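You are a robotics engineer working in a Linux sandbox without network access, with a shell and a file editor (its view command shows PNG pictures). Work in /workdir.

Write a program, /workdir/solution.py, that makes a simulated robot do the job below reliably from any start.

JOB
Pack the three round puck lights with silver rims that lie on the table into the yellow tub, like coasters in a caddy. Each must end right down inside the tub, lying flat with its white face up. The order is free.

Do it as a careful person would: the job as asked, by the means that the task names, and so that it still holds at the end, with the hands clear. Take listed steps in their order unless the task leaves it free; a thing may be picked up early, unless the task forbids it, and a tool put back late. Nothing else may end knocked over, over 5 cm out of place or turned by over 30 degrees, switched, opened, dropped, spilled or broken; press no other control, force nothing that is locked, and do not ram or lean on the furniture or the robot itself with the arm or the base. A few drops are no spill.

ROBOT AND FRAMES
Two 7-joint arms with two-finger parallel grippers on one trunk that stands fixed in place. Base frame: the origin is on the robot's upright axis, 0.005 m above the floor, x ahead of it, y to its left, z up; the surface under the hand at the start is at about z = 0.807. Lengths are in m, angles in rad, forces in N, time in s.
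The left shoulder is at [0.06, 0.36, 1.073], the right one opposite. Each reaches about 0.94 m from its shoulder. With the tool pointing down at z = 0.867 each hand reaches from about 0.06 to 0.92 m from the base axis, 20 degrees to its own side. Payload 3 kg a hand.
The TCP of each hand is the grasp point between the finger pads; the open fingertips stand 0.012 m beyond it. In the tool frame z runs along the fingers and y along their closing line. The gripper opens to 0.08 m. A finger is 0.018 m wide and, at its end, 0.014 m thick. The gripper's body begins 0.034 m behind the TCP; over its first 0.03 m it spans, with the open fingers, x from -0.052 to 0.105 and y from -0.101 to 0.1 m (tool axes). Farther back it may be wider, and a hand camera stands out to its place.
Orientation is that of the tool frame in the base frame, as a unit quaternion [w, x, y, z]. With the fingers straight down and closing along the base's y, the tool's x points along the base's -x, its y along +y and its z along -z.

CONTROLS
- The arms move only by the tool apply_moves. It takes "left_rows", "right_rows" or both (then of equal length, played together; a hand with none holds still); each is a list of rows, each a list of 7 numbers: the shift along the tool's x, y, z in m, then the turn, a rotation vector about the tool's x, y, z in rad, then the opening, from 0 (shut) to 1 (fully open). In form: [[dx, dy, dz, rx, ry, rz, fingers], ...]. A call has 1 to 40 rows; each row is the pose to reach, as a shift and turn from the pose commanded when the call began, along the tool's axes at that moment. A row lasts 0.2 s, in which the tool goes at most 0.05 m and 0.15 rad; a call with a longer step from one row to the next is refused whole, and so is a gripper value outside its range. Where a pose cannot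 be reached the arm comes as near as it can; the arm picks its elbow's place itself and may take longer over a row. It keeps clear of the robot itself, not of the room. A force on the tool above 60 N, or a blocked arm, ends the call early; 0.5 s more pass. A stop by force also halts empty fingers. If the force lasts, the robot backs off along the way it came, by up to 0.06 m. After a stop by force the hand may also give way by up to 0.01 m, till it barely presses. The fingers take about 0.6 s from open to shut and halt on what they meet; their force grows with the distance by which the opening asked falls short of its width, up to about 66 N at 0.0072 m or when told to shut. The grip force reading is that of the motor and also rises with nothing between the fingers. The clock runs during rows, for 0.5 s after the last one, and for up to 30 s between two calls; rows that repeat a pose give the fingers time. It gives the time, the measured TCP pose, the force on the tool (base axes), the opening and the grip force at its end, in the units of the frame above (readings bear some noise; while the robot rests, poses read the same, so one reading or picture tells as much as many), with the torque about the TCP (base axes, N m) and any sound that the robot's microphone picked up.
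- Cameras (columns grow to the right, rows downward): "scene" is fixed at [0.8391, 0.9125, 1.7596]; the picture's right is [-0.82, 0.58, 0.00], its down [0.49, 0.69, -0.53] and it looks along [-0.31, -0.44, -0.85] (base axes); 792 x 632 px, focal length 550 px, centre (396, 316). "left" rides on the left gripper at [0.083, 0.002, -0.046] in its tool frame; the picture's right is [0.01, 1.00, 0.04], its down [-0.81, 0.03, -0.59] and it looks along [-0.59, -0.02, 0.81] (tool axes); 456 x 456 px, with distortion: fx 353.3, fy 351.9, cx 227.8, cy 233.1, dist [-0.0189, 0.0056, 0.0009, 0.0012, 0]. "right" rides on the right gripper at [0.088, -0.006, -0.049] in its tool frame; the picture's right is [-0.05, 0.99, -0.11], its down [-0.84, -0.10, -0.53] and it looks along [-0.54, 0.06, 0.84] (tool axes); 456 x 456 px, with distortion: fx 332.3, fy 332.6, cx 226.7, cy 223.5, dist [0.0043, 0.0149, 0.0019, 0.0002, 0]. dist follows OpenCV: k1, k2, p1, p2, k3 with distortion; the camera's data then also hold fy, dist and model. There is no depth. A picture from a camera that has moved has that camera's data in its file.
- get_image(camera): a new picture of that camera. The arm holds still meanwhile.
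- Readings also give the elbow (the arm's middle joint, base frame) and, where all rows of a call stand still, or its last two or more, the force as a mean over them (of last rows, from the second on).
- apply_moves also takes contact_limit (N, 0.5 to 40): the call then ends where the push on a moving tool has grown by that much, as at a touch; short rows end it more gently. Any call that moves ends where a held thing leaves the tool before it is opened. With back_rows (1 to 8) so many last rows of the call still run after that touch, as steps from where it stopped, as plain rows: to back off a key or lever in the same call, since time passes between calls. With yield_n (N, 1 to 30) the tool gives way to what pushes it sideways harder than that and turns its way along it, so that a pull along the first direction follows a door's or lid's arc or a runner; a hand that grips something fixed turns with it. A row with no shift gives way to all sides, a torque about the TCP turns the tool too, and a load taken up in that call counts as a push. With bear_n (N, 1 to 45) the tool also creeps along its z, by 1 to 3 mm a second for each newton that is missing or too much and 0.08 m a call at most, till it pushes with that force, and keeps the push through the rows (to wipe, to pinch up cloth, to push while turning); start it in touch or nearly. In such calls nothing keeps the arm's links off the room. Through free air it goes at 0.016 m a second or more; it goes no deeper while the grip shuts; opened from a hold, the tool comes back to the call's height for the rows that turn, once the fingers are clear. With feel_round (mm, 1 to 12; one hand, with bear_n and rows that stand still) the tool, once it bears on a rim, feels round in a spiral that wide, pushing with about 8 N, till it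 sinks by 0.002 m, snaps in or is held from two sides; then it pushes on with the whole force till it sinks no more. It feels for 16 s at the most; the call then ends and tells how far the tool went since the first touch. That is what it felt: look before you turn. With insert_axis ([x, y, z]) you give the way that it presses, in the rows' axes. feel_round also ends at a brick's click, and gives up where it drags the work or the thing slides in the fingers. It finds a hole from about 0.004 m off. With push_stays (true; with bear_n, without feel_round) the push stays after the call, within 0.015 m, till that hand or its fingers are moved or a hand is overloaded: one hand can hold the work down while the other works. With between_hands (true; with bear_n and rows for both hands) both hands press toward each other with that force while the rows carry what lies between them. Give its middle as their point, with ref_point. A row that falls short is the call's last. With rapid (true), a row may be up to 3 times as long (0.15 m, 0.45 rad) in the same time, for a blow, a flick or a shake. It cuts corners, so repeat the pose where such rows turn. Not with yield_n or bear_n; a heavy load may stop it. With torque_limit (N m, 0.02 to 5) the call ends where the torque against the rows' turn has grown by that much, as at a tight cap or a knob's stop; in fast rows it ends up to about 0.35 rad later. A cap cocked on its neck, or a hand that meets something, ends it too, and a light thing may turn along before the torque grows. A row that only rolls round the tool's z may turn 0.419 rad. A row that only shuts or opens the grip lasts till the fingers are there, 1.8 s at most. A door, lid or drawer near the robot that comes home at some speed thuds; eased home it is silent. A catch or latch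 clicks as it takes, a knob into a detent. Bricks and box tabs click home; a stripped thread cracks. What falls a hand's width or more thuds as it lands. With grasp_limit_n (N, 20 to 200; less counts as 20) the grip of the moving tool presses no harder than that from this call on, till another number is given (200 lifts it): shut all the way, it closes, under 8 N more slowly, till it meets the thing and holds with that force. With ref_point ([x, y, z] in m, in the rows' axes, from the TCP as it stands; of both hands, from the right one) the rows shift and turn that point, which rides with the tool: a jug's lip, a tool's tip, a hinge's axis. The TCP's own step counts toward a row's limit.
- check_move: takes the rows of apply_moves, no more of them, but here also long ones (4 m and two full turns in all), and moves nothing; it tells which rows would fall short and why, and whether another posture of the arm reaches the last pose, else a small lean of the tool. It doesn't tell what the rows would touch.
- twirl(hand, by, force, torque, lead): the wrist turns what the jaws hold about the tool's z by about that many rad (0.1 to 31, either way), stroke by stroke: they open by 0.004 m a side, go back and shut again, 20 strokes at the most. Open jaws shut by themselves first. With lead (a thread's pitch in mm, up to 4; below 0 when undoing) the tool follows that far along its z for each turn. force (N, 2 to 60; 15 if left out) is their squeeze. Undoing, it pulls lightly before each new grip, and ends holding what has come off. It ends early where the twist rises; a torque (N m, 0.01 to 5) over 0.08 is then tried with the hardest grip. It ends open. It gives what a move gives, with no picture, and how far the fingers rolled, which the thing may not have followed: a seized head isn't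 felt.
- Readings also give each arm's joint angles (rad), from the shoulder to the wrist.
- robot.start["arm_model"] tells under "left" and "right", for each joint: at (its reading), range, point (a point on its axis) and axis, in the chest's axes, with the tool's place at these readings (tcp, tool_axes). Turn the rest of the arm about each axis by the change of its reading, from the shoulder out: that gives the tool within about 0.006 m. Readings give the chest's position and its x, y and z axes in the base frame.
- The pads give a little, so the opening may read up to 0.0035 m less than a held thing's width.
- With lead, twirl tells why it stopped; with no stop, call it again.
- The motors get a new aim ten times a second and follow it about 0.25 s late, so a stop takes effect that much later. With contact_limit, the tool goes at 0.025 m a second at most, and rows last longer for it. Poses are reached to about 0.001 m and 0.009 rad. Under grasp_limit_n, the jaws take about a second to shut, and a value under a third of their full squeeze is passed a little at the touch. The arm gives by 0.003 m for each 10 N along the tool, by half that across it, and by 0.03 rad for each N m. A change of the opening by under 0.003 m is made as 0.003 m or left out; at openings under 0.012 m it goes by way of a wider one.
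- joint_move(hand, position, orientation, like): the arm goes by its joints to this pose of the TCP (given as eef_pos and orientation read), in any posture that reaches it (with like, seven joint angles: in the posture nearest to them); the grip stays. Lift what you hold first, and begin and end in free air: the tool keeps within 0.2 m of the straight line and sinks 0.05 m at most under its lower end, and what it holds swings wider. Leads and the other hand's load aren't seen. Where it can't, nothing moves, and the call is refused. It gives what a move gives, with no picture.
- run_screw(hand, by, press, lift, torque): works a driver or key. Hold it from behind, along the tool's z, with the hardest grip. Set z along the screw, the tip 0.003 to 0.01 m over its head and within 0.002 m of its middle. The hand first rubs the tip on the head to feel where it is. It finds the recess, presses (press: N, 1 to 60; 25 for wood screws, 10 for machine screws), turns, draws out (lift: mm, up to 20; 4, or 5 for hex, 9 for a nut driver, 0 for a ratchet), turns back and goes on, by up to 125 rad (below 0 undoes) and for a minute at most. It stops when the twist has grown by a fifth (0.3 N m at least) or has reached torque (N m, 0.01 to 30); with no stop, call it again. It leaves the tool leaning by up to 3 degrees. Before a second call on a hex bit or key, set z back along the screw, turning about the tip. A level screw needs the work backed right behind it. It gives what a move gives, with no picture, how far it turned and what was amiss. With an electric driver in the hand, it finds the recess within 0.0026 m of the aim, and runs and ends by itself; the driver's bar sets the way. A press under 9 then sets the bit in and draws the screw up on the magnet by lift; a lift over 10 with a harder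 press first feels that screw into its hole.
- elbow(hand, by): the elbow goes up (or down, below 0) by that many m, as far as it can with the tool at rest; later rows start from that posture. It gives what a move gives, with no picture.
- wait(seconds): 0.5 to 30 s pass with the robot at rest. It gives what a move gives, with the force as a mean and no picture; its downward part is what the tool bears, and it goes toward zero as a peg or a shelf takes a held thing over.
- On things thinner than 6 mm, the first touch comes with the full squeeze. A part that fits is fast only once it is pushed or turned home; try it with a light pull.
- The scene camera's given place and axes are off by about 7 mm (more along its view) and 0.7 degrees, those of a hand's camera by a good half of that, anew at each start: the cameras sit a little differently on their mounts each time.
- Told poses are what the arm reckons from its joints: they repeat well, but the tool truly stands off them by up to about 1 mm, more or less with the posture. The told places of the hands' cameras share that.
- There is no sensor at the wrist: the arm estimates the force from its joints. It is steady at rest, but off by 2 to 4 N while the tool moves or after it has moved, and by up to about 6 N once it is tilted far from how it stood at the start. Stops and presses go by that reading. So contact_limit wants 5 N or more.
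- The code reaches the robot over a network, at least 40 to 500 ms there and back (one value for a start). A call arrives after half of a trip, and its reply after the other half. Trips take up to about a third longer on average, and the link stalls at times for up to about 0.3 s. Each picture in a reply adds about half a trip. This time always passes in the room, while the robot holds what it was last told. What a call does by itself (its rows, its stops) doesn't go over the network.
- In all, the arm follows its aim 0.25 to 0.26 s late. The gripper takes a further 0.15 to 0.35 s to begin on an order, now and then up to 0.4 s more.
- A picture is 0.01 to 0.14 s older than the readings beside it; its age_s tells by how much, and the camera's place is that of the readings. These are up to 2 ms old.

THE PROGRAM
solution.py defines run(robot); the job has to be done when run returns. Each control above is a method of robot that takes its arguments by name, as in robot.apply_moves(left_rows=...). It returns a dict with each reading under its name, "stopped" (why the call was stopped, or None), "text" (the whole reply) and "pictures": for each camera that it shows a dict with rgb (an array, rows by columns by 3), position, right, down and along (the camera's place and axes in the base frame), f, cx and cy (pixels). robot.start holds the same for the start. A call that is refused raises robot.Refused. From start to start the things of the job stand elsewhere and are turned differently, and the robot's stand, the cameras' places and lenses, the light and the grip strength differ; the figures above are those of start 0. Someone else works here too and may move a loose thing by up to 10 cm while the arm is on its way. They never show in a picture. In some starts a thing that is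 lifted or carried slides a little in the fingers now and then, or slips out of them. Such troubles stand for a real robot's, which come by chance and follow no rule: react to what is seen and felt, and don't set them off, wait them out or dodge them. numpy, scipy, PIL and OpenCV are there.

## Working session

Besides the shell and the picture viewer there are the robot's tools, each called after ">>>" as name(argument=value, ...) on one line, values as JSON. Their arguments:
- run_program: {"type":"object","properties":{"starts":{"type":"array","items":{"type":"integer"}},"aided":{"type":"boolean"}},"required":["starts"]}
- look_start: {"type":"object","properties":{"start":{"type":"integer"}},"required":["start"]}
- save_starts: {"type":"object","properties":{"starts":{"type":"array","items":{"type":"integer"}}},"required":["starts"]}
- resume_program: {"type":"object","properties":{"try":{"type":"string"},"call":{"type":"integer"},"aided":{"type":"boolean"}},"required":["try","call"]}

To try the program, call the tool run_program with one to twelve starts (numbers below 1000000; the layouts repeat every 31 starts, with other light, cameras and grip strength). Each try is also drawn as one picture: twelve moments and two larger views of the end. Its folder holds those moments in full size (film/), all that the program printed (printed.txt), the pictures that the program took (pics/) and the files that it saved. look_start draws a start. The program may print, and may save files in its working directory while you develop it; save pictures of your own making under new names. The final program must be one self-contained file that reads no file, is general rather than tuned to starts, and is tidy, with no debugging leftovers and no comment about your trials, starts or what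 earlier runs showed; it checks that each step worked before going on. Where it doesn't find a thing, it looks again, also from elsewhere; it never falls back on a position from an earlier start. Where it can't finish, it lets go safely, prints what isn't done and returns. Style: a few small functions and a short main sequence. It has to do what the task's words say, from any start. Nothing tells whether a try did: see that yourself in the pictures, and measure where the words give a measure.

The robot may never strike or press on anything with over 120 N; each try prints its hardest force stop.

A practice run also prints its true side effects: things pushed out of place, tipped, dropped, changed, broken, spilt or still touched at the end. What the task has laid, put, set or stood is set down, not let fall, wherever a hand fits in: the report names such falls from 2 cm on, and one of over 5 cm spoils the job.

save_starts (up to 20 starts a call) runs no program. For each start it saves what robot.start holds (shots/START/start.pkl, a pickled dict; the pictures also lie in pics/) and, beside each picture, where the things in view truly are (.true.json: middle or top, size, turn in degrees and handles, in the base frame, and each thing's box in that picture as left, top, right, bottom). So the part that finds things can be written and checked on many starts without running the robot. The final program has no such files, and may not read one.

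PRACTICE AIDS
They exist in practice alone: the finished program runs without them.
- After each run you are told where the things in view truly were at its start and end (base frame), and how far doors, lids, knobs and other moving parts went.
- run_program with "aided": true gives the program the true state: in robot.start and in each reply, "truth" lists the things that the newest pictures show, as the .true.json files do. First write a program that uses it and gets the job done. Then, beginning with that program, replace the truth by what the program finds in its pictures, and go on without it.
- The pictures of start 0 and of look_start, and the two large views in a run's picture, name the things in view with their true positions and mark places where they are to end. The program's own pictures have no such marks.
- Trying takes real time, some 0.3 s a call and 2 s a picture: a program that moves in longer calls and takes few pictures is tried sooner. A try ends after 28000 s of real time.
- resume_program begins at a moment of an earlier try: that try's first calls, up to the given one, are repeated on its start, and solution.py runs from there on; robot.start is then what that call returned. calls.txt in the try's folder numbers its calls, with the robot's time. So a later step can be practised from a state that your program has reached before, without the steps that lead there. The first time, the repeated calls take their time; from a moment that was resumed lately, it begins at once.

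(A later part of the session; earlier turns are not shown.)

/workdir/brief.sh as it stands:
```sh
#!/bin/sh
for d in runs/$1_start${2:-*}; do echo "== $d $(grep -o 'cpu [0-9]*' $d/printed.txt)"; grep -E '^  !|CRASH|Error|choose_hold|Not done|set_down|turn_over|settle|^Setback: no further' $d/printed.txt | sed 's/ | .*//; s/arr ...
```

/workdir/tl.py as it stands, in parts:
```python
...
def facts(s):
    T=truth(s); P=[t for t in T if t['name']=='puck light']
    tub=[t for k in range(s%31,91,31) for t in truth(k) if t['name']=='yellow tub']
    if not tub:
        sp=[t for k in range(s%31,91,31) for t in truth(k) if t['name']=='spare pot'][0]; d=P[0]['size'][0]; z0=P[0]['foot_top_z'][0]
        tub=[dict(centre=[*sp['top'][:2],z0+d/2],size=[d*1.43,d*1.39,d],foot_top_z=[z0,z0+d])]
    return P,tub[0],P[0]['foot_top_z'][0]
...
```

>>> run_program(starts=[5,9,11,14,15,16,17,18,21,24,25], aided=true)

```text
start 5: the program ran to its end; ended at 178 s after 160 calls; force stops 0; side effects: puck was dropped, not set down; puck was dropped, not set down; puck light was let fall 7 cm into its place; puck light was let fall 5 cm into its place; picture: runs/016_start5/film.png
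truly, at the start (base frame, m): puck light middle [0.39, 0.24, 0.937], turned 37.0 degrees; spare pot top [0.571, 0.155, 0.935], turned -144.0 degrees; puck light middle [0.346, 0.713, 0.937], turned 90.0 degrees; puck light middle [0.413, 0.587, 0.937], turned -96.0 degrees; yellow tub middle [0.571, 0.155, 0.967], turned -144.0 degrees; foam packing block middle [0.595, -0.095, 0.952]; cabinet knob middle [0.649, 0.61, 0.946], turned -42.0 degrees; puck lights drawer middle [0.873, 0.18, 1.214], slid to 0.0 (shut 0.0, open 0.153); bar pull middle [0.677, 0.246, 0.936], turned -101.0 degrees; label printer power button middle [0.789, -0.103, 1.019], slid to -0.0 (shut 0.0, open 0.002); switches drawer middle [0.873, 0.18, 1.13], slid to 0.0 (shut 0.0, open 0.153); cabinet knob middle [0.734, 0.524, 0.946], turned -110.0 degrees; bar pull middle [0.729, 0.223, 0.95], turned -92.0 degrees; cabinet knob middle [0.737, 0.588, 0.946], turned -105.0 degrees
truly, at the end (base frame, m): puck light middle [0.567, 0.164, 0.968], turned 27.0 degrees; spare pot top [0.57, 0.157, 0.935], turned -145.0 degrees; puck light middle [0.572, 0.156, 0.941], turned 16.0 degrees; puck light middle [0.565, 0.156, 0.955], turned -165.0 degrees; yellow tub middle [0.57, 0.157, 0.967], turned -145.0 degrees
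truly, parts that move: puck lights drawer slides from 0 (shut) to 153 (open) mm: 0 at the start, 0 to 0 on the way, 0 at the end; label printer power button slides from 0 (shut) to 2 (open) mm: -0 at the start, -0 to -0 on the way, -0 at the end; switches drawer slides from 0 (shut) to 153 (open) mm: 0 at the start, 0 to 0 on the way, 0 at the end; long pulls drawer slides from 0 (shut) to 153 (open) mm: 0 at the start, 0 to 0 on the way, 0 at the end; blue parts cabinet ninth drawer slides from 0 (shut) to 153 (open) mm: 0 at the start, 0 to 0 on the way, 0 at the end; driver bits drawer slides from 0 (shut) to 153 (open) mm: 28.8 at the start, 28.8 to 28.8 on the way, 28.8 at the end; blue parts cabinet twelfth drawer slides from 0 (shut) to 153 (open) mm: 0 at the start, 0 to 0 on the way, 0 at the end; black sticks drawer slides from 0 (shut) to 153 (open) mm: -0 at the start, -0 to -0 on the way, -0 at the end

start 9: the program ran to its end; ended at 250 s after 192 calls; force stops 0; side effects: none; picture: runs/016_start9/film.png
truly, at the start (base frame, m): puck light middle [0.49, -0.244, 0.819], turned -119.0 degrees; spare pot top [0.546, -0.086, 0.816], turned -76.0 degrees; puck light middle [0.789, 0.07, 0.819], turned -117.0 degrees; puck light middle [0.817, 0.201, 0.819], turned 175.0 degrees; puck lights drawer middle [0.727, -0.425, 1.058], slid to 0.0 (shut 0.0, open 0.133); switches drawer middle [0.727, -0.425, 0.985], slid to 0.0 (shut 0.0, open 0.133); blue parts cabinet ninth drawer middle [0.711, -0.406, 0.912], slid to 0.0255 (shut 0.0, open 0.133); spare light switch middle [0.753, -0.459, 0.98], turned -142.0 degrees; bar pull middle [0.599, -0.147, 0.828], turned -142.0 degrees; foam packing block middle [0.39, -0.389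, 0.831]; yellow tub middle [0.546, -0.086, 0.847], turned -76.0 degrees; bar pull middle [0.679, -0.203, 0.817], turned -132.0 degrees; bar pull middle [0.858, -0.295, 1.045], turned -140.0 degrees; long pulls drawer middle [0.855, -0.291, 1.058], slid to 0.0255 (shut 0.0, open 0.133); blue parts cabinet twelfth drawer middle [0.711, -0.406, 0.839], slid to 0.0255 (shut 0.0, open 0.133); label printer middle [0.566, -0.567, 0.872], turned -142.0 degrees
truly, at the end (base frame, m): puck light middle [0.545, -0.088, 0.823], turned -104.0 degrees; puck light middle [0.542, -0.082, 0.848], turned -145.0 degrees; puck light middle [0.546, -0.093, 0.835], turned 136.0 degrees; foam packing block middle [0.39, -0.389, 0.831]; label printer power button middle [0.491, -0.524, 0.889], slid to -0.0 (shut 0.0, open 0.002); label printer middle [0.566, -0.567, 0.872], turned -142.0 degrees; puck lights drawer middle [0.727, -0.425, 1.058], slid to 0.0 (shut 0.0, open 0.133); switches drawer middle [0.727, -0.425, 0.985], slid to 0.0 (shut 0.0, open 0.133); blue parts cabinet ninth drawer middle [0.711, -0.406, 0.912], slid to 0.0255 (shut 0.0, open 0.133); blue parts cabinet twelfth drawer middle [0.711, -0.406, 0.839], slid to 0.0255 (shut 0.0, open 0.133)
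truly, parts that move: puck lights drawer slides from 0 (shut) to 133 (open) mm: 0 at the start, 0 to 0 on the way, 0 at the end; switches drawer slides from 0 (shut) to 133 (open) mm: 0 at the start, 0 to 0 on the way, 0 at the end; blue parts cabinet ninth drawer slides from 0 (shut) to 133 (open) mm: 25.5 at the start, 25.5 to 25.5 on the way, 25.5 at the end; long pulls drawer slides from 0 (shut) to 133 (open) mm: 25.5 at the start, 25.5 to 25.5 on the way, 25.5 at the end; blue parts cabinet twelfth drawer slides from 0 (shut) to 133 (open) mm: 25.5 at the start, 25.5 to 25.5 on the way, 25.5 at the end; corner blocks drawer slides from 0 (shut) to 133 (open) mm: 0 at the start, 0 to 0 on the way, 0 at the end; driver bits drawer slides from 0 (shut) to 133 (open) mm: 26.2 at the start, 26.2 to 26.2 on the way, 26.2 at the end; twelfth concealed hinge arm turns from 0 (shut) to 95 (open) degrees: -0 at the start, -0 to -0 on the way, -0 at the end

start 11: the program ran to its end; ended at 792 s after 513 calls; force stops 1, the hardest at 60 N; side effects: none; picture: runs/016_start11/film.png
truly, at the start (base frame, m): puck light middle [0.299, -0.221, 0.84], turned 124.0 degrees; spare pot top [0.51, -0.031, 0.838], turned 94.0 degrees; puck light middle [0.611, 0.117, 0.84], turned 123.0 degrees; puck light middle [0.893, 0.092, 0.84], turned 173.0 degrees; foam packing block middle [0.503, -0.341, 0.853]; bar pull middle [0.545, -0.163, 0.839], turned -112.0 degrees; bar pull middle [0.627, -0.257, 0.839], turned -147.0 degrees; label printer power button middle [0.634, -0.451, 0.913], slid to -0.0 (shut 0.0, open 0.002); yellow tub middle [0.51, -0.031, 0.865], turned 94.0 degrees; cabinet knob middle [0.75, 0.081, 0.847], turned -144.0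 degrees; puck lights drawer middle [0.845, -0.299, 1.084], slid to 0.0 (shut 0.0, open 0.135); cabinet knob middle [0.705, 0.037, 0.847], turned -124.0 degrees; switches drawer middle [0.845, -0.299, 1.01], slid to -0.0 (shut 0.0, open 0.135); cabinet knob middle [0.825, 0.144, 0.847], turned -134.0 degrees; label printer middle [0.719, -0.476, 0.896], turned -128.0 degrees; blue parts cabinet ninth drawer middle [0.845, -0.299, 0.936], slid to 0.0 (shut 0.0, open 0.135)
truly, at the end (base frame, m): spare pot top [0.511, -0.032, 0.838], turned 94.0 degrees; puck light middle [0.512, -0.032, 0.855], turned 100.0 degrees; puck light middle [0.508, -0.029, 0.866], turned 129.0 degrees; foam packing block middle [0.503, -0.341, 0.853]; label printer power button middle [0.634, -0.451, 0.913], slid to -0.0 (shut 0.0, open 0.002); bar pull middle [0.545, -0.163, 0.839], turned -112.0 degrees; bar pull middle [0.627, -0.257, 0.839], turned -147.0 degrees; label printer middle [0.719, -0.476, 0.896], turned -128.0 degrees
truly, parts that move: label printer power button slides from 0 (shut) to 2 (open) mm: -0 at the start, -0 to -0 on the way, -0 at the end; puck lights drawer slides from 0 (shut) to 135 (open) mm: 0 at the start, 0 to 0 on the way, 0 at the end; switches drawer slides from 0 (shut) to 135 (open) mm: -0 at the start, -0 to -0 on the way, -0 at the end; blue parts cabinet ninth drawer slides from 0 (shut) to 135 (open) mm: 0 at the start, 0 to 0 on the way, 0 at the end; driver bits drawer slides from 0 (shut) to 135 (open) mm: 25 at the start, 25 to 25 on the way, 25 at the end; blue parts cabinet twelfth drawer slides from 0 (shut) to 135 (open) mm: 0 at the start, 0 to 0 on the way, 0 at the end; short pulls drawer slides from 0 (shut) to 135 (open) mm: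 26.9 at the start, 26.9 to 26.9 on the way, 26.9 at the end; corner blocks drawer slides from 0 (shut) to 135 (open) mm: -0 at the start, -0 to -0 on the way, -0 at the end

start 14: the program ran to its end; ended at 245 s after 189 calls; force stops 0; side effects: none; picture: runs/016_start14/film.png
truly, at the start (base frame, m): puck light middle [0.553, 0.215, 0.936], turned 134.0 degrees; spare pot top [0.273, 0.546, 0.933], turned 104.0 degrees; puck light middle [0.386, 0.671, 0.936], turned 43.0 degrees; puck light middle [0.548, 0.824, 0.936], turned -31.0 degrees; foam packing block middle [0.572, 0.038, 0.95]; bar pull middle [0.455, 0.349, 0.947], turned -69.0 degrees; yellow tub middle [0.273, 0.546, 0.965], turned 104.0 degrees; cabinet knob middle [0.466, 0.619, 0.944], turned -68.0 degrees; bar pull middle [0.581, 0.384, 0.935], turned -111.0 degrees; label printer power button middle [0.764, 0.045, 1.017], slid to -0.0 (shut 0.0, open 0.002); cabinet knob middle [0.537, 0.692, 0.944], turned -46.0 degrees; long pulls drawer middle [0.811, 0.54, 1.21], slid to 0.0 (shut 0.0, open 0.151); corner blocks drawer middle [0.811, 0.54, 1.126], slid to 0.0 (shut 0.0, open 0.151); cabinet knob middle [0.506, 0.748, 0.944], turned -80.0 degrees; puck lights drawer middle [0.825, 0.331, 1.21], slid to -0.0 (shut 0.0, open 0.151); cabinet knob middle [0.431, 0.768, 0.944], turned -83.0 degrees
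truly, at the end (base frame, m): puck light middle [0.269, 0.545, 0.966], turned -170.0 degrees; spare pot top [0.273, 0.546, 0.933], turned 104.0 degrees; puck light middle [0.274, 0.542, 0.953], turned -35.0 degrees; bar pull middle [0.455, 0.349, 0.947], turned -69.0 degrees; yellow tub middle [0.273, 0.546, 0.965], turned 104.0 degrees; bar pull middle [0.581, 0.384, 0.935], turned -111.0 degrees; cabinet knob middle [0.466, 0.619, 0.944], turned -68.0 degrees
truly, parts that move: label printer power button slides from 0 (shut) to 2 (open) mm: -0 at the start, -0 to -0 on the way, -0 at the end; long pulls drawer slides from 0 (shut) to 151 (open) mm: 0 at the start, 0 to 0 on the way, 0 at the end; corner blocks drawer slides from 0 (shut) to 151 (open) mm: 0 at the start, 0 to 0 on the way, 0 at the end; puck lights drawer slides from 0 (shut) to 151 (open) mm: -0 at the start, -0 to -0 on the way, -0 at the end; switches drawer slides from 0 (shut) to 151 (open) mm: -0 at the start, -0 to -0 on the way, -0 at the end; sixteenth concealed hinge arm turns from 0 (shut) to 95 (open) degrees: -0 at the start, -0 to -0 on the way, -0 at the end; twelfth concealed hinge arm turns from 0 (shut) to 95 (open) degrees: -0 at the start, -0 to -0 on the way, -0 at the end; eighth concealed hinge arm turns from 0 (shut) to 95 (open) degrees: -0 at the start, -0 to -0 on the way, -0 at the end

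start 15: the program ran to its end; ended at 206 s after 160 calls; force stops 0; side effects: none; picture: runs/016_start15/film.png
truly, at the start (base frame, m): puck light middle [0.214, -0.684, 0.922], turned -121.0 degrees; spare pot top [0.387, -0.684, 0.92], turned 167.0 degrees; puck light middle [0.287, -0.206, 0.922], turned 46.0 degrees; puck light middle [0.606, -0.093, 0.922], turned 126.0 degrees; long pulls drawer middle [0.755, -0.525, 1.191], slid to 0.0 (shut 0.0, open 0.149); magnetic catch middle [0.787, 0.001, 1.179], turned -97.0 degrees; magnetic catch middle [0.776, -0.113, 1.179], turned -93.0 degrees; bar pull middle [0.504, -0.637, 0.933], turned -120.0 degrees; yellow tub middle [0.387, -0.684, 0.951], turned 167.0 degrees; corner block middle [0.755, -0.569, 1.099], turned -93.0 degrees; cabinet knob middle [0.506, -0.385, 0.929], turned -146.0 degrees; corner blocks drawer middle [0.755, -0.525, 1.109], slid to 0.0 (shut 0.0, open 0.149); wire nut middle [0.787, 0.089, 1.185], turned -96.0 degrees; cabinet knob middle [0.562, -0.415, 0.929], turned -63.0 degrees; magnetic catch middle [0.813, -0.001, 1.179], turned -93.0 degrees; magnetic catch middle [0.802, -0.116, 1.179], turned -94.0 degrees
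truly, at the end (base frame, m): spare pot top [0.389, -0.681, 0.92], turned 167.0 degrees; puck light middle [0.393, -0.675, 0.939], turned 66.0 degrees; puck light middle [0.39, -0.683, 0.953], turned 107.0 degrees; cabinet knob middle [0.506, -0.385, 0.929], turned -146.0 degrees; cabinet knob middle [0.493, -0.282, 0.929], turned -110.0 degrees; concealed hinge middle [0.352, 0.209, 0.923], turned -90.0 degrees; sixth concealed hinge arm middle [0.507, 0.261, 0.925], turned to -0.0 degrees (shut 0.0, open 95.0); cabinet knob middle [0.562, -0.415, 0.929], turned -63.0 degrees; concealed hinge middle [0.43, 0.202, 0.923], turned -90.0 degrees; cabinet knob middle [0.575, -0.349, 0.929], turned -106.0 degrees; fifteenth concealed hinge arm middle [0.352, 0.155, 0.925], turned to -0.0 degrees (shut 0.0, open 95.0); concealed hinge middle [0.507, 0.195, 0.923], turned -101.0 degrees; eleventh concealed hinge arm middle [0.429, 0.148, 0.925], turned to -0.0 degrees (shut 0.0, open 95.0); yellow tub middle [0.389, -0.681, 0.951], turned 167.0 degrees; long pulls drawer middle [0.755, -0.525, 1.191], slid to 0.0 (shut 0.0, open 0.149); short pulls drawer middle [0.773, -0.32, 1.191], slid to 0.0 (shut 0.0, open 0.149)
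truly, parts that move: long pulls drawer slides from 0 (shut) to 149 (open) mm: 0 at the start, 0 to 0 on the way, 0 at the end; corner blocks drawer slides from 0 (shut) to 149 (open) mm: 0 at the start, 0 to 0 on the way, 0 at the end; thirteenth concealed hinge arm turns from 0 (shut) to 95 (open) degrees: -0 at the start, -0 to -0 on the way, -0 at the end; ninth concealed hinge arm turns from 0 (shut) to 95 (open) degrees: -0 at the start, -0 to -0 on the way, -0 at the end; fourteenth concealed hinge arm turns from 0 (shut) to 95 (open) degrees: -0 at the start, -0 to -0 on the way, -0 at the end; tenth concealed hinge arm turns from 0 (shut) to 95 (open) degrees: -0 at the start, -0 to -0 on the way, -0 at the end; fifth concealed hinge arm turns from 0 (shut) to 95 (open) degrees: -0 at the start, -0 to -0 on the way, -0 at the end; fifteenth concealed hinge arm turns from 0 (shut) to 95 (open) degrees: -0 at the start, -0 to -0 on the way, -0 at the end

start 16: the program ran to its end; ended at 183 s after 160 calls; force stops 0; side effects: puck was dropped, not set down; puck was dropped, not set down; puck light was let fall 5 cm into its place; puck light was let fall 7 cm into its place; puck light was let fall 3 cm into its place; picture: runs/016_start16/film.png
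truly, at the start (base frame, m): puck light middle [0.476, -0.024, 0.935], turned 55.0 degrees; spare pot top [0.444, 0.331, 0.933], turned -127.0 degrees; puck light middle [0.664, 0.45, 0.935], turned -171.0 degrees; puck light middle [0.584, 0.701, 0.935], turned -2.0 degrees; yellow tub middle [0.444, 0.331, 0.966], turned -127.0 degrees; bar pull middle [0.479, 0.166, 0.947], turned -132.0 degrees; cabinet knob middle [0.49, 0.48, 0.943], turned -136.0 degrees; cabinet knob middle [0.515, 0.402, 0.943], turned -106.0 degrees; bar pull middle [0.616, 0.123, 0.934], turned -104.0 degrees; foam packing block middle [0.577, -0.04, 0.95]; cabinet knob middle [0.582, 0.436, 0.943], turned -89.0 degrees; cabinet knob middle [0.514, 0.581, 0.943], turned -73.0 degrees; cabinet knob middle [0.592, 0.521, 0.943], turned -102.0 degrees; label printer power button middle [0.769, -0.051, 1.016], slid to -0.0 (shut 0.0, open 0.002); puck lights drawer middle [0.828, 0.227, 1.208], slid to 0.0273 (shut 0.0, open 0.151); blue parts cabinet ninth drawer middle [0.856, 0.226, 1.042], slid to 0.0 (shut 0.0, open 0.151)
truly, at the end (base frame, m): puck light middle [0.444, 0.33, 0.953], turned 74.0 degrees; spare pot top [0.444, 0.332, 0.933], turned -127.0 degrees; puck light middle [0.442, 0.34, 0.967], turned -38.0 degrees; yellow tub middle [0.444, 0.332, 0.965], turned -127.0 degrees; cabinet knob middle [0.515, 0.402, 0.943], turned -106.0 degrees; cabinet knob middle [0.49, 0.48, 0.943], turned -136.0 degrees; cabinet knob middle [0.582, 0.436, 0.943], turned -89.0 degrees; cabinet knob middle [0.514, 0.581, 0.943], turned -73.0 degrees; bar pull middle [0.479, 0.166, 0.947], turned -132.0 degrees; cabinet knob middle [0.592, 0.521, 0.943], turned -102.0 degrees
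truly, parts that move: label printer power button slides from 0 (shut) to 2 (open) mm: -0 at the start, -0 to -0 on the way, -0 at the end; puck lights drawer slides from 0 (shut) to 151 (open) mm: 27.3 at the start, 27.3 to 27.3 on the way, 27.3 at the end; blue parts cabinet ninth drawer slides from 0 (shut) to 151 (open) mm: 0 at the start, 0 to 0 on the way, 0 at the end; corner blocks drawer slides from 0 (shut) to 151 (open) mm: -0 at the start, -0 to -0 on the way, -0 at the end; long pulls drawer slides from 0 (shut) to 151 (open) mm: 0 at the start, 0 to 0 on the way, 0 at the end; driver bits drawer slides from 0 (shut) to 151 (open) mm: 0 at the start, 0 to 0 on the way, 0 at the end; blue parts cabinet twelfth drawer slides from 0 (shut) to 151 (open) mm: 0 at the start, 0 to 0 on the way, 0 at the end; black sticks drawer slides from 0 (shut) to 151 (open) mm: -0 at the start, -0 to -0 on the way, -0 at the end

start 17: the program ran to its end; ended at 661 s after 587 calls; force stops 0; side effects: none; picture: runs/016_start17/film.png
truly, at the start (base frame, m): puck light middle [0.744, -0.083, 0.924], turned 178.0 degrees; spare pot top [0.583, 0.135, 0.922], turned 90.0 degrees; puck light middle [0.781, 0.162, 0.924], turned -133.0 degrees; puck light middle [0.916, 0.365, 0.924], turned 71.0 degrees; yellow tub middle [0.583, 0.135, 0.953], turned 90.0 degrees; bar pull middle [0.718, -0.192, 0.936], turned -177.0 degrees; bar pull middle [0.677, -0.304, 0.923], turned -165.0 degrees
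truly, at the end (base frame, m): puck light middle [0.744, -0.083, 0.924], turned 178.0 degrees; puck light middle [0.781, 0.162, 0.924], turned -133.0 degrees; puck light middle [0.916, 0.369, 0.924], turned 87.0 degrees; foam packing block middle [0.421, -0.422, 0.939]; label printer power button middle [0.562, -0.549, 1.004], slid to -0.0 (shut 0.0, open 0.002); label printer middle [0.655, -0.58, 0.985], turned -130.0 degrees; yellow tub middle [0.583, 0.135, 0.953], turned 90.0 degrees
truly, parts that move: puck lights drawer slides from 0 (shut) to 149 (open) mm: 0 at the start, 0 to 0 on the way, 0 at the end; corner blocks drawer slides from 0 (shut) to 149 (open) mm: 25.1 at the start, 25.1 to 25.1 on the way, 25.1 at the end; sixteenth concealed hinge arm turns from 0 (shut) to 95 (open) degrees: -0 at the start, -0 to -0 on the way, -0 at the end; twelfth concealed hinge arm turns from 0 (shut) to 95 (open) degrees: -0 at the start, -0 to -0 on the way, -0 at the end; eighth concealed hinge arm turns from 0 (shut) to 95 (open) degrees: -0 at the start, -0 to -0 on the way, -0 at the end; fifteenth concealed hinge arm turns from 0 (shut) to 95 (open) degrees: -0 at the start, -0 to -0 on the way, -0 at the end; eleventh concealed hinge arm turns from 0 (shut) to 95 (open) degrees: -0 at the start, -0 to -0 on the way, -0 at the end; seventh concealed hinge arm turns from 0 (shut) to 95 (open) degrees: -0 at the start, -0 to -0 on the way, -0 at the end

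start 18: the program ran to its end; ended at 225 s after 160 calls; force stops 0; side effects: none; picture: runs/016_start18/film.png
truly, at the start (base frame, m): puck light middle [0.465, -0.855, 0.912], turned -99.0 degrees; spare pot top [0.372, -0.505, 0.909], turned -105.0 degrees; puck light middle [0.308, -0.182, 0.912], turned 107.0 degrees; puck light middle [0.448, -0.11, 0.912], turned 160.0 degrees; twelfth concealed hinge arm middle [0.444, -0.024, 0.915], turned to -0.0 degrees (shut 0.0, open 95.0); concealed hinge middle [0.444, 0.031, 0.913], turned -90.0 degrees; eighth concealed hinge arm middle [0.554, -0.018, 0.915], turned to -0.0 degrees (shut 0.0, open 95.0); concealed hinge middle [0.547, 0.036, 0.913], turned -83.0 degrees; seventh concealed hinge arm middle [0.515, 0.098, 0.915], turned to -0.0 degrees (shut 0.0, open 95.0); eleventh concealed hinge arm middle [0.446, 0.096, 0.915], turned to -0.0 degrees (shut 0.0, open 95.0); yellow tub middle [0.372, -0.505, 0.939], turned -105.0 degrees; fifteenth concealed hinge arm middle [0.369, 0.094, 0.915], turned to -0.0 degrees (shut 0.0, open 95.0); concealed hinge middle [0.333, -0.022, 0.913], turned -117.0 degrees; concealed hinge middle [0.519, 0.152, 0.913], turned -94.0 degrees; concealed hinge middle [0.441, 0.15, 0.913], turned -84.0 degrees; sixteenth concealed hinge arm middle [0.308, -0.071, 0.915], turned to -0.0 degrees (shut 0.0, open 95.0)
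truly, at the end (base frame, m): spare pot top [0.373, -0.505, 0.909], turned -105.0 degrees; puck light middle [0.37, -0.503, 0.94], turned 19.0 degrees; puck light middle [0.375, -0.506, 0.928], turned 81.0 degrees; concealed hinge middle [0.357, 0.387, 0.913], turned -92.0 degrees; yellow tub middle [0.373, -0.505, 0.939], turned -105.0 degrees; thirteenth concealed hinge arm middle [0.355, 0.332, 0.915], turned to -0.0 degrees (shut 0.0, open 95.0); concealed hinge middle [0.435, 0.389, 0.913], turned -88.0 degrees; ninth concealed hinge arm middle [0.436, 0.334, 0.915], turned to -0.0 degrees (shut 0.0, open 95.0); cabinet knob middle [0.47, -0.326, 0.92], turned -49.0 degrees; concealed hinge middle [0.36, 0.267, 0.913], turned -92.0 degrees; concealed hinge middle [0.438, 0.269, 0.913], turned -94.0 degrees; concealed hinge middle [0.512, 0.391, 0.913], turned -92.0 degrees; fifth concealed hinge arm middle [0.51, 0.336, 0.915], turned to -0.0 degrees (shut 0.0, open 95.0); fourteenth concealed hinge arm middle [0.358, 0.213, 0.915], turned to -0.0 degrees (shut 0.0, open 95.0); cabinet knob middle [0.542, -0.35, 0.92], turned -136.0 degrees; cabinet knob middle [0.504, -0.267, 0.92], turned -131.0 degrees
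truly, parts that move: twelfth concealed hinge arm turns from 0 (shut) to 95 (open) degrees: -0 at the start, -0 to -0 on the way, -0 at the end; eighth concealed hinge arm turns from 0 (shut) to 95 (open) degrees: -0 at the start, -0 to -0 on the way, -0 at the end; seventh concealed hinge arm turns from 0 (shut) to 95 (open) degrees: -0 at the start, -0 to -0 on the way, -0 at the end; eleventh concealed hinge arm turns from 0 (shut) to 95 (open) degrees: -0 at the start, -0 to -0 on the way, -0 at the end; fifteenth concealed hinge arm turns from 0 (shut) to 95 (open) degrees: -0 at the start, -0 to -0 on the way, -0 at the end; sixteenth concealed hinge arm turns from 0 (shut) to 95 (open) degrees: -0 at the start, -0 to -0 on the way, -0 at the end; thirteenth concealed hinge arm turns from 0 (shut) to 95 (open) degrees: -0 at the start, -0 to -0 on the way, -0 at the end; ninth concealed hinge arm turns from 0 (shut) to 95 (open) degrees: -0 at the start, -0 to -0 on the way, -0 at the end

start 21: the program ran to its end; ended at 951 s after 679 calls; force stops 0; side effects: none; picture: runs/016_start21/film.png
truly, at the start (base frame, m): puck light middle [0.408, -0.174, 0.828], turned 111.0 degrees; puck light middle [0.685, 0.031, 0.828], turned 84.0 degrees; puck light middle [0.857, 0.142, 0.828], turned -50.0 degrees; bar pull middle [0.568, -0.244, 0.839], turned -144.0 degrees; bar pull middle [0.604, -0.332, 0.827], turned -137.0 degrees; foam packing block middle [0.436, -0.458, 0.841]; yellow tub middle [0.725, -0.206, 0.854], turned -7.0 degrees; cabinet knob middle [0.734, -0.116, 0.834], turned 178.0 degrees; switches drawer middle [0.764, -0.475, 0.998], slid to 0.0254 (shut 0.0, open 0.135); cabinet knob middle [0.775, -0.069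, 0.834], turned 172.0 degrees; cabinet knob middle [0.856, -0.011, 0.834], turned -164.0 degrees; cabinet knob middle [0.827, -0.074, 0.834], turned -125.0 degrees; cabinet knob middle [0.909, -0.007, 0.834], turned -139.0 degrees; blue parts cabinet ninth drawer middle [0.78, -0.495, 0.924], slid to 0.0 (shut 0.0, open 0.135)
truly, at the end (base frame, m): puck light middle [0.408, -0.174, 0.828], turned 111.0 degrees; spare pot top [0.725, -0.206, 0.826], turned -7.0 degrees; puck light middle [0.724, -0.206, 0.832], turned 65.0 degrees; puck light middle [0.857, 0.14, 0.828], turned -48.0 degrees; foam packing block middle [0.436, -0.458, 0.841]; label printer power button middle [0.539, -0.596, 0.901], slid to -0.0 (shut 0.0, open 0.002); bar pull middle [0.604, -0.332, 0.827], turned -137.0 degrees; bar pull middle [0.568, -0.244, 0.839], turned -144.0 degrees; label printer middle [0.616, -0.639, 0.884], turned -142.0 degrees; switches drawer middle [0.764, -0.475, 0.998], slid to 0.0254 (shut 0.0, open 0.135)
truly, parts that move: switches drawer slides from 0 (shut) to 135 (open) mm: 25.4 at the start, 25.4 to 25.4 on the way, 25.4 at the end; blue parts cabinet ninth drawer slides from 0 (shut) to 135 (open) mm: 0 at the start, 0 to 0 on the way, 0 at the end; blue parts cabinet twelfth drawer slides from 0 (shut) to 135 (open) mm: 26.1 at the start, 26.1 to 26.1 on the way, 26.1 at the end; long pulls drawer slides from 0 (shut) to 135 (open) mm: 26.3 at the start, 26.3 to 26.3 on the way, 26.3 at the end; corner blocks drawer slides from 0 (shut) to 135 (open) mm: -0 at the start, -0 to -0 on the way, -0 at the end; driver bits drawer slides from 0 (shut) to 135 (open) mm: 27 at the start, 27 to 27 on the way, 27 at the end; black sticks drawer slides from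 0 (shut) to 135 (open) mm: -0 at the start, -0 to -0 on the way, -0 at the end; short pulls drawer slides from 0 (shut) to 135 (open) mm: 0 at the start, 0 to 0 on the way, 0 at the end

start 24: the program ran to its end; ended at 209 s after 162 calls; force stops 0; side effects: none; picture: runs/016_start24/film.png
truly, at the start (base frame, m): puck light middle [0.435, -0.019, 0.818], turned 59.0 degrees; puck light middle [0.627, 0.163, 0.818], turned -121.0 degrees; puck light middle [0.828, 0.358, 0.818], turned 129.0 degrees; bar pull middle [0.573, -0.16, 0.817], turned -81.0 degrees; puck lights drawer middle [0.75, -0.316, 1.06], slid to 0.0264 (shut 0.0, open 0.134); bar pull middle [0.483, -0.09, 0.817], turned -129.0 degrees; switches drawer middle [0.75, -0.316, 0.986], slid to 0.0259 (shut 0.0, open 0.134); yellow tub middle [0.5, 0.079, 0.846], turned -78.0 degrees; cabinet knob middle [0.702, 0.033, 0.824], turned -127.0 degrees; corner blocks drawer middle [0.871, -0.175, 0.986], slid to 0.0251 (shut 0.0, open 0.134); long pulls drawer middle [0.89, -0.192, 1.06], slid to 0.0 (shut 0.0, open 0.134); cabinet knob middle [0.656, 0.085, 0.824], turned -165.0 degrees; blue parts cabinet ninth drawer middle [0.77, -0.333, 0.913], slid to 0.0 (shut 0.0, open 0.134); driver bits drawer middle [0.89, -0.192, 0.913], slid to 0.0 (shut 0.0, open 0.134); cabinet knob middle [0.762, 0.102, 0.824], turned -149.0 degrees; black sticks drawer middle [0.87, -0.175, 0.839], slid to 0.0255 (shut 0.0, open 0.134)
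truly, at the end (base frame, m): puck light middle [0.501, 0.076, 0.847], turned 97.0 degrees; spare pot top [0.499, 0.079, 0.816], turned -78.0 degrees; puck light middle [0.497, 0.084, 0.835], turned 64.0 degrees; foam packing block middle [0.429, -0.362, 0.831]; label printer power button middle [0.555, -0.476, 0.89], slid to -0.0 (shut 0.0, open 0.002); label printer middle [0.638, -0.504, 0.873], turned -130.0 degrees; puck lights drawer middle [0.75, -0.316, 1.06], slid to 0.0264 (shut 0.0, open 0.134); switches drawer middle [0.75, -0.316, 0.986], slid to 0.0259 (shut 0.0, open 0.134); bar pull middle [0.573, -0.16, 0.817], turned -81.0 degrees; yellow tub middle [0.499, 0.079, 0.846], turned -78.0 degrees; bar pull middle [0.483, -0.09, 0.817], turned -129.0 degrees
truly, parts that move: puck lights drawer slides from 0 (shut) to 134 (open) mm: 26.4 at the start, 26.4 to 26.4 on the way, 26.4 at the end; switches drawer slides from 0 (shut) to 134 (open) mm: 25.9 at the start, 25.9 to 25.9 on the way, 25.9 at the end; corner blocks drawer slides from 0 (shut) to 134 (open) mm: 25.1 at the start, 25.1 to 25.1 on the way, 25.1 at the end; long pulls drawer slides from 0 (shut) to 134 (open) mm: 0 at the start, 0 to 0 on the way, 0 at the end; blue parts cabinet ninth drawer slides from 0 (shut) to 134 (open) mm: 0 at the start, 0 to 0 on the way, 0 at the end; driver bits drawer slides from 0 (shut) to 134 (open) mm: 0 at the start, 0 to 0 on the way, 0 at the end; black sticks drawer slides from 0 (shut) to 134 (open) mm: 25.5 at the start, 25.5 to 25.5 on the way, 25.5 at the end; label printer power button slides from 0 (shut) to 2 (open) mm: -0 at the start, -0 to -0 on the way, -0 at the end

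start 25: the program ran to its end; ended at 256 s after 192 calls; force stops 0; side effects: none; picture: runs/016_start25/film.png
truly, at the start (base frame, m): puck light middle [0.384, -0.297, 0.847], turned 18.0 degrees; spare pot top [0.508, -0.047, 0.845], turned -82.0 degrees; puck light middle [0.762, 0.115, 0.847], turned -86.0 degrees; puck light middle [0.933, 0.234, 0.847], turned -141.0 degrees; puck lights drawer middle [0.767, -0.419, 1.096], slid to -0.0 (shut 0.0, open 0.138); switches drawer middle [0.767, -0.419, 1.02], slid to 0.0 (shut 0.0, open 0.138); spare light switch middle [0.77, -0.421, 1.014], turned -138.0 degrees; long pulls drawer middle [0.908, -0.291, 1.096], slid to 0.0 (shut 0.0, open 0.138); bar pull middle [0.617, -0.229, 0.845], turned -150.0 degrees; corner block middle [0.881, -0.321, 1.011], turned -136.0 degrees; blue parts cabinet ninth drawer middle [0.767, -0.419, 0.944], slid to 0.0 (shut 0.0, open 0.138); yellow tub middle [0.508, -0.047, 0.874], turned -82.0 degrees; corner blocks drawer middle [0.908, -0.291, 1.02], slid to 0.0 (shut 0.0, open 0.138); bar pull middle [0.682, -0.338, 0.845], turned -141.0 degrees; corner block middle [0.941, -0.269, 1.011], turned -140.0 degrees; cabinet knob middle [0.802, -0.133, 0.853], turned 169.0 degrees
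truly, at the end (base frame, m): puck light middle [0.508, -0.048, 0.875], turned 164.0 degrees; foam packing block middle [0.415, -0.401, 0.86]; label printer power button middle [0.528, -0.535, 0.921], slid to -0.0 (shut 0.0, open 0.002); label printer middle [0.609, -0.575, 0.903], turned -138.0 degrees; puck lights drawer middle [0.767, -0.419, 1.096], slid to -0.0 (shut 0.0, open 0.138); switches drawer middle [0.767, -0.419, 1.02], slid to 0.0 (shut 0.0, open 0.138); spare light switch middle [0.77, -0.421, 1.014], turned -138.0 degrees; bar pull middle [0.617, -0.229, 0.845], turned -150.0 degrees
truly, parts that move: puck lights drawer slides from 0 (shut) to 138 (open) mm: -0 at the start, -0 to -0 on the way, -0 at the end; switches drawer slides from 0 (shut) to 138 (open) mm: 0 at the start, 0 to 0 on the way, 0 at the end; long pulls drawer slides from 0 (shut) to 138 (open) mm: 0 at the start, 0 to 0 on the way, 0 at the end; blue parts cabinet ninth drawer slides from 0 (shut) to 138 (open) mm: 0 at the start, 0 to 0 on the way, 0 at the end; corner blocks drawer slides from 0 (shut) to 138 (open) mm: 0 at the start, 0 to 0 on the way, 0 at the end; blue parts cabinet twelfth drawer slides from 0 (shut) to 138 (open) mm: 0 at the start, 0 to 0 on the way, 0 at the end; sixteenth concealed hinge arm turns from 0 (shut) to 95 (open) degrees: -0 at the start, -0 to -0 on the way, -0 at the end; twelfth concealed hinge arm turns from 0 (shut) to 95 (open) degrees: -0 at the start, -0 to -0 on the way, -0 at the end
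```

```bash
cd /workdir && cat > t_rel.py <<'EOF'
import glob,re,sys,numpy as np,tl
rows=[]
for r in sys.argv[1:]:
  for d in sorted(glob.glob('runs/%s_*'%r)):
    s=int(d.split('start')[1]); P,T,z=tl.facts(s); L=open(d+'/printed.txt').read().split('\n'); out=[]
    for i,l in enumerate(L):
        if l.startswith('  > put_in_tub'):
            mv=[x for x in L[:i] if x.startswith('      #')][-4:]
            zs=[eval(re.search(r'\[.*?\]',x).group(0))[2] for x in mv]; op=re.search(r'op ([\d.]+)',mv[0]).group(1)
            out.append('%.1f+%.1f op%s'%((zs[0]-T['foot_top_z'][1])*1000,(zs[1]-zs[0])*1000,op[3:]))
    rows.append((T['size'][0],d[5:],T['size'],P[0]['size'][0],*out))
for r in sorted(rows): print(*r[1:])
EOF
python3 t_rel.py 007 008 009 015 016 | tail -16; python3 -c "
import tl
print(sorted((tl.facts(s)[0][0]['size'][0],s) for s in range(91))[-26:])"
```

```text
015_start23 [0.099, 0.097, 0.07] 0.069 11.8+1.2 op67 11.7+1.0 op68 11.7+1.1 op684
015_start3 [0.099, 0.096, 0.069] 0.069 11.9+0.7 op681 11.7+1.3 op665 13.9+1.3 op681
016_start9 [0.099, 0.096, 0.069] 0.069 12.1+0.9 op662 12.2+1.1 op684 12.3+1.0 op662
015_start8 [0.1, 0.098, 0.07] 0.07 14.5+1.3 op691 12.6+1.1 op686 12.7+0.8 op678
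016_start17 [0.1, 0.098, 0.07] 0.07
016_start15 [0.101, 0.098, 0.071] 0.07 10.6+0.9 op69 13.9+1.1 op686 13.8+0.8 op69
008_start2 [0.102, 0.1, 0.072] 0.072 12.4+-0.3 op683
009_start2 [0.102, 0.1, 0.072] 0.072 12.1+0.9 op686 12.0+0.3 op684 12.1+1.0 op692
009_start4 [0.102, 0.099, 0.071] 0.071 12.4+0.7 op69 12.5+0.6 op701 14.0+0.9 op69
015_start10 [0.102, 0.099, 0.072] 0.071 12.0+0.8 op683 11.6+0.8 op697 11.5+1.0 op686
016_start14 [0.102, 0.099, 0.071] 0.071 12.1+0.8 op702 12.0+1.4 op682 12.1+1.2 op702
016_start5 [0.103, 0.101, 0.073] 0.072 13.2+0.8 op706 13.3+0.5 op698 13.2+0.6 op714
016_start16 [0.105, 0.102, 0.074] 0.073 12.5+1.1 op724 12.5+0.5 op707 12.7+0.7 op718
007_start19 [0.107, 0.105, 0.076] 0.075
008_start19 [0.107, 0.105, 0.076] 0.075
009_start19 [0.107, 0.105, 0.076] 0.075 11.9+0.6 op724 11.9+0.5 op744 11.4+0.7 op724
[(0.07, 46), (0.07, 48), (0.07, 70), (0.07, 77), (0.07, 79), (0.071, 4), (0.071, 10), (0.071, 14), (0.071, 35), (0.071, 41), (0.071, 45), (0.071, 66), (0.071, 72), (0.071, 76), (0.072, 2), (0.072, 5), (0.072, 33), (0.072, 36), (0.072, 64), (0.072, 67), (0.073, 16), (0.073, 47), (0.073, 78), (0.075, 19), (0.075, 50), (0.075, 81)]
```

```bash
cd /workdir && for s in 11 17 21; do ./brief.sh 016 $s | sed 's/, front.*gap/ gap/' | awk 'NR<=13'; done; ./brief.sh 016 | grep -vE " > hold" | awk '/start11|start17|start21/{p=0;next} /==/{p=1} p'; grep -B3 -A2 "60 N\|above 60\|too high\|overload" runs/016_start11/printed.txt | cut -c1-330 | head -12
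```

```text
== runs/016_start11 cpu 22
 > hold #44-50 right, [130., 32.], cost 1.64, [0.0693, 0.04 , 0. , 0. , 0. ] gap 0.407
 > hold #83-83 right, [30., 0.], cost 0.00, None gap 0.377
 > hold #126-126 left, [-24., 0.], cost 0.00, None gap 0.370
 > hold #170-176 left, [-47., 38.], cost 1.94, [-0.0129, 0.0483] gap 0.133
 > hold #209-209 left, [-25., 30.], cost 1.91, None gap 0.171
 ! spot #224-224 no tubs mouth is seen near [ 0.51 -0.03 0.9 ]
 ! put_in_tub #218-224 no tubs mouth is seen near [ 0.51 -0.03 0.9 ]
 > set_down #225-229 None, table 0.8344
 > hold #255-255 left, [-25., 30.], cost 1.97, None gap 0.171
 ! spot #270-270 no tubs mouth is seen near [ 0.51 -0.03 0.9 ]
 ! put_in_tub #264-270 no tubs mouth is seen near [ 0.51 -0.03 0.9 ]
 > set_down #271-275 None, table 0.8342
== runs/016_start17 cpu 51
 > hold #44-50 left, [20., 18.], cost 3.36, None gap 0.331
 ! put_in_tub #60-62 4 left hand: the held thing left the tool
 > hold #87-93 left, [20., 18.], cost 3.50, None gap 0.331
 ! spot #109-109 no tubs mouth is seen near [0.58 0.13 0.98]
 ! put_in_tub #103-109 no tubs mouth is seen near [0.58 0.13 0.98]
 > set_down #110-114 None, table 0.9177
 > hold #139-145 left, [20., 18.], cost 3.42, None gap 0.331
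 ! pick #145-147 the left hand finds no clear pose
 > hold #170-176 left, [20., 18.], cost 3.59, None gap 0.332
 ! put_in_tub #186-188 the left hand fell short
 > set_down #189-193 None, table 0.9177
 > hold #218-224 left, [11., 18.], cost 4.65, None gap 0.331
== runs/016_start21 cpu 25
 > hold #44-44 right, [32., 0.], cost 0.00, None gap 0.408
 > hold #87-87 left, [-35., 18.], cost 0.80, None gap 0.389
 ! put_in_tub #96-98 the left hand finds no clear pose
 > set_down #99-102 None, table 0.8223
 > hold #128-128 left, [-35., 18.], cost 0.86, None gap 0.388
 ! put_in_tub #137-139 the left hand finds no clear pose
 > set_down #140-143 None, table 0.8221
 > hold #169-169 left, [-25., 18.], cost 0.99, None gap 0.389
 ! put_in_tub #178-180 the left hand finds no clear pose
 > set_down #181-184 None, table 0.8220
 > hold #210-210 left, [-25., 18.], cost 0.69, None gap 0.389
 ! put_in_tub #219-221 the left hand finds no clear pose
== runs/016_start14 cpu 8
 ! spot #49-49 no puck is seen near [0.39 0.67 0.94]
 ! pick #44-49 no puck is seen near [0.39 0.67 0.94]
== runs/016_start15 cpu 7
== runs/016_start16 cpu 6
== runs/016_start18 cpu 7
== runs/016_start24 cpu 7
 ! put_in_tub #96-105 the puck has slid in the fingers
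 ! set_down #106-108 1 left hand: the held thing left the tool
== runs/016_start25 cpu 8
 ! spot #49-49 no puck is seen near [0.76 0.11 0.85]
 ! pick #44-49 no puck is seen near [0.76 0.11 0.85]
== runs/016_start5 cpu 6
== runs/016_start9 cpu 8
 ! spot #49-49 no puck is seen near [0.79 0.07 0.82]
 ! pick #44-49 no puck is seen near [0.79 0.07 0.82]
      #87 t=123.8 r [0.3694, -0.1815, 0.8846] F [-1.4, -0.3, -0.5] op 0.0795 q [-0.29, -0.271, 0.916, 2.845, 0.447, 0.503, -0.311] 
  > spot #88-88 ('puck', array([ 0.3697, -0.1813,  0.8454]), 0.0303, 0.99) | P[0.369,-0.182,0.84] P[0.611,0.117,0.84] P[0.893,0.092,0.84] T[0.51,-0.031,0.865]
      #89 t=125.7 r [0.3695, -0.1811, 0.8693] F [0.6, 0.5, -2.5] op 0.0795 q [-0.339, -0.197, 0.958, 2.852, 0.386, 0.431, -0.267] 
      #90 t=128.1 r [0.3692, -0.1819, 0.8471] F [-1.5, 1.3, -0.7] op 0.0793 q [-0.438, -0.075, 1.012, 2.855, 0.213, 0.335, -0.152] stopped in row 8 (right hand): the force on the tool passed its limit at 60 N (the readings are from after the stops so far: 1, the hardest at 60 N
      #91 t=129.0 r [0.3688, -0.181, 0.8498] F [-0.2, 0.3, -1.9] op 0.0795 q [-0.421, -0.091, 1.004, 2.854, 0.248, 0.349, -0.175]  stops so far: 1, the hardest at 60 N
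      #92 t=130.8 r [0.3689, -0.1808, 0.85] F [0.2, -1.1, -2.2] op 0.0595 q [-0.429, -0.094, 1.018, 2.859, 0.216, 0.337, -0.143]  stops so far: 1, the hardest at 60 N
  > pick #83-92 (array([ 0.3689, -0.1808,  0.85  ,  0.5239,  0.0037]), 'table 0.8346') | P[0.369,-0.181,0.84] P[0.611,0.117,0.84] P[0.893,0.092,0.84] T[0.51,-0.031,0.865]
      #94 t=132.8 r [0.3691, -0.1815, 0.95] F [-0.1, -0.7, -2.8] op 0.0595 q [-0.19, -0.513, 0.787, 2.8, 0.517, 0.789, -0.377]  stops so far: 1, the hardest at 60 N
      #96 t=135.2 r [0.5106, -0.0301, 0.971] F [0.1, 0.0, -0.9] op 0.0595 q [-0.328, 0.274, 0.991, 2.142, -0.3, 0.869, 0.215]  stops so far: 1, the hardest at 60 N
      #97 t=137.8 r [0.5087, -0.0315, 0.9261] F [-0.4, 0.5, -1.7] op 0.0595 q [-0.262, 0.358, 0.911, 2.173, -0.405, 0.784, 0.276]  stops so far: 1, the hardest at 60 N
  > spot #98-98 ("tub's mouth", array([ 0.5086, -0.0315,  0.8991]), 0.0401, 0.57) | P[0.509,-0.032,0.916] P[0.611,0.117,0.84] P[0.893,0.092,0.84] T[0.51,-0.031,0.865]
      #99 t=140.5 r [0.5104, -0.031, 0.9084] F [-1.2, -0.6, 1.5] op 0.0595 q [-0.25, 0.412, 0.895, 2.168, -0.469, 0.763, 0.318] stopped in row 7 (right hand): the force on the tool changed by as much as was asked; the commanded pose now l stops so far: 1, the hardest at 60 N
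```

```bash
cd /workdir && f=runs/016_start17/printed.txt; awk '/^      #14[14] /,/! pick/' $f | grep -v spot | sed 's/ F .* q/ q/; s/ | .*//' | cut -c1-250 | head -7; grep -E "^      #18[0-9] " $f | sed 's/ F .* q/ q/' | cut -c1-120; echo; grep -E "^      #[0-9]+ .* r " runs/016_start11/printed.txt | sed 's/ F .* q/ q/; s/stopped.*//; s/t=[0-9.]* //' | awk 'NR>=14 && NR<=34' | tr -s ' '; grep -h -E "Setback" runs/016_start{17,11}/printed.txt | cut -c1-60 | sort | uniq -c
```

```text
      #141 t=158.8 l [0.6936, 0.4073, 1.1845] q [0.173, 0.253, -0.291, 1.456, 0.072, 1.447, -0.62] 
      #144 t=161.4 l [0.698, 0.3318, 1.1841] q [0.318, 0.269, -0.326, 1.438, 0.087, 1.452, 0.543] 
  > choose_hold #139-145 ('left', array([20., 18.]), 'cost 3.42', None, 'front -41.0 0.783 gap 0.331')
      check: left hand would fall short: row 16 (row 16: the arm is stret ... left hand would fall short: row 16 (row 16: the arm is stretched; short by 0.008 m and 0.0 rad; another posture of the arm reaches the last pose)
      check: left hand would fall short: row 16 (row 16: the arm is stret ... left hand would fall short: row 16 (row 16: the arm is stretched; short by 0.004 m and 0.0 rad; another posture of the arm reaches the last pose)
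  ! pick #145-147 the left hand finds no clear pose
      #181 t=203.1 l [0.9182, 0.3667, 0.968] q [0.072, 1.101, -0.171, 0.7, 0.105, 1.037, 0.166] 
      #183 t=204.4 l [0.9163, 0.3663, 0.9524] q [0.079, 1.089, -0.169, 0.764, 0.105, 0.986, 0.164] 
      #184 t=206.6 l [0.9162, 0.3672, 0.9324] q [0.077, 1.105, -0.166, 0.785, 0.105, 0.951, 0.155] stopped in row 8 (lef
      #185 t=207.7 l [0.9168, 0.3663, 0.9349] q [0.077, 1.105, -0.164, 0.778, 0.105, 0.956, 0.155] 
      #186 t=209.2 l [0.9168, 0.3666, 0.9349] q [0.08, 1.103, -0.169, 0.785, 0.099, 0.949, 0.159] 
      #188 t=210.6 l [0.9159, 0.3667, 1.0226] q [0.049, 1.147, -0.159, 0.476, 0.096, 1.215, 0.164] 
      #189 t=211.6 l [0.9161, 0.3667, 1.0222] q [0.047, 1.131, -0.148, 0.506, 0.084, 1.201, 0.166] 

 #40 r [0.2964, -0.2139, 1.0241] q [0.037, -0.976, 0.525, 2.909, 0.468, 1.178, -1.073] 
 #43 r [0.3222, -0.2051, 0.977] q [-0.26, -0.745, 0.822, 2.794, 0.541, 1.164, -0.436] 
 #46 r [0.2379, -0.254, 1.1041] q [-0.23, -1.424, 0.487, 2.838, 0.494, 1.688, 0.098] 
 #49 r [0.2618, -0.3287, 1.1038] q [-0.033, -1.248, 0.131, 2.873, 0.127, 1.518, -0.86] 
 #52 r [0.3134, -0.2129, 0.9517] q [0.262, -0.454, 0.002, 2.868, 0.578, 1.066, -2.384] 
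 #54 r [0.3138, -0.2129, 0.9516] q [0.262, -0.456, 0.003, 2.869, 0.579, 1.065, -2.382] 
 #55 r [0.3145, -0.2127, 0.88] q [0.314, -0.218, -0.005, 2.89, 0.712, 0.841, -2.546] 
 #56 r [0.3135, -0.2124, 0.8611] q [0.328, -0.143, -0.005, 2.882, 0.764, 0.792, -2.595] 
 #57 r [0.3833, -0.1725, 0.8608] q [0.347, 0.044, 0.014, 2.649, 0.759, 0.808, -2.541] 
 #58 r [0.3825, -0.1726, 0.9508] q [0.321, -0.206, 0.003, 2.644, 0.616, 1.018, -2.36] 
 #59 r [0.383, -0.1725, 0.9504] q [0.321, -0.199, 0.002, 2.637, 0.614, 1.025, -2.354] 
 #61 r [0.4655, -0.1093, 0.9658] q [0.148, -0.126, 0.41, 2.56, 0.175, 0.529, -0.363] 
 #62 r [0.542, -0.0492, 0.9776] q [0.133, 0.243, 0.417, 2.018, 0.075, 0.983, 1.091] 
 #65 r [0.5518, 0.0022, 0.981] q [0.171, 0.419, 0.529, 1.768, -0.218, 1.185, 0.141] 
 #68 r [0.4959, 0.004, 0.9781] q [0.044, 0.272, 0.733, 2.03, -0.398, 1.028, -0.859] 
 #70 r [0.3594, -0.3963, 1.1462] q [-0.463, -0.867, 0.255, 2.595, 0.202, 1.403, -0.332] 
 #73 r [0.3244, -0.2041, 1.0622] q [-0.065, -0.899, 0.545, 2.759, 0.435, 1.243, -0.374] 
 #76 r [0.3283, -0.1732, 0.9769] q [-0.195, -0.808, 0.871, 2.84, 0.71, 1.019, 0.243] 
 #79 r [0.3713, -0.1603, 0.9854] q [-0.065, -0.52, 0.661, 2.73, 0.405, 0.88, -0.967] 
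 #82 r [0.3911, -0.1668, 0.9773] q [-0.323, -0.4, 0.852, 2.583, 0.33, 1.035, -0.257] 
 #85 r [0.3688, -0.1817, 0.9522] q [-0.19, -0.52, 0.782, 2.798, 0.52, 0.801, -0.382] 
      5 Setback: no tub's mouth is seen near [ 0.51 -0.03  0.9 ]
      1 Setback: no tub's mouth is seen near [0.58 0.13 0.98]
      3 Setback: stopped in row 4 (left hand): the held thing left t
      1 Setback: stopped in row 9 (left hand): the held thing left t
      1 Setback: the left hand fell short
     11 Setback: the left hand finds no clear pose
```

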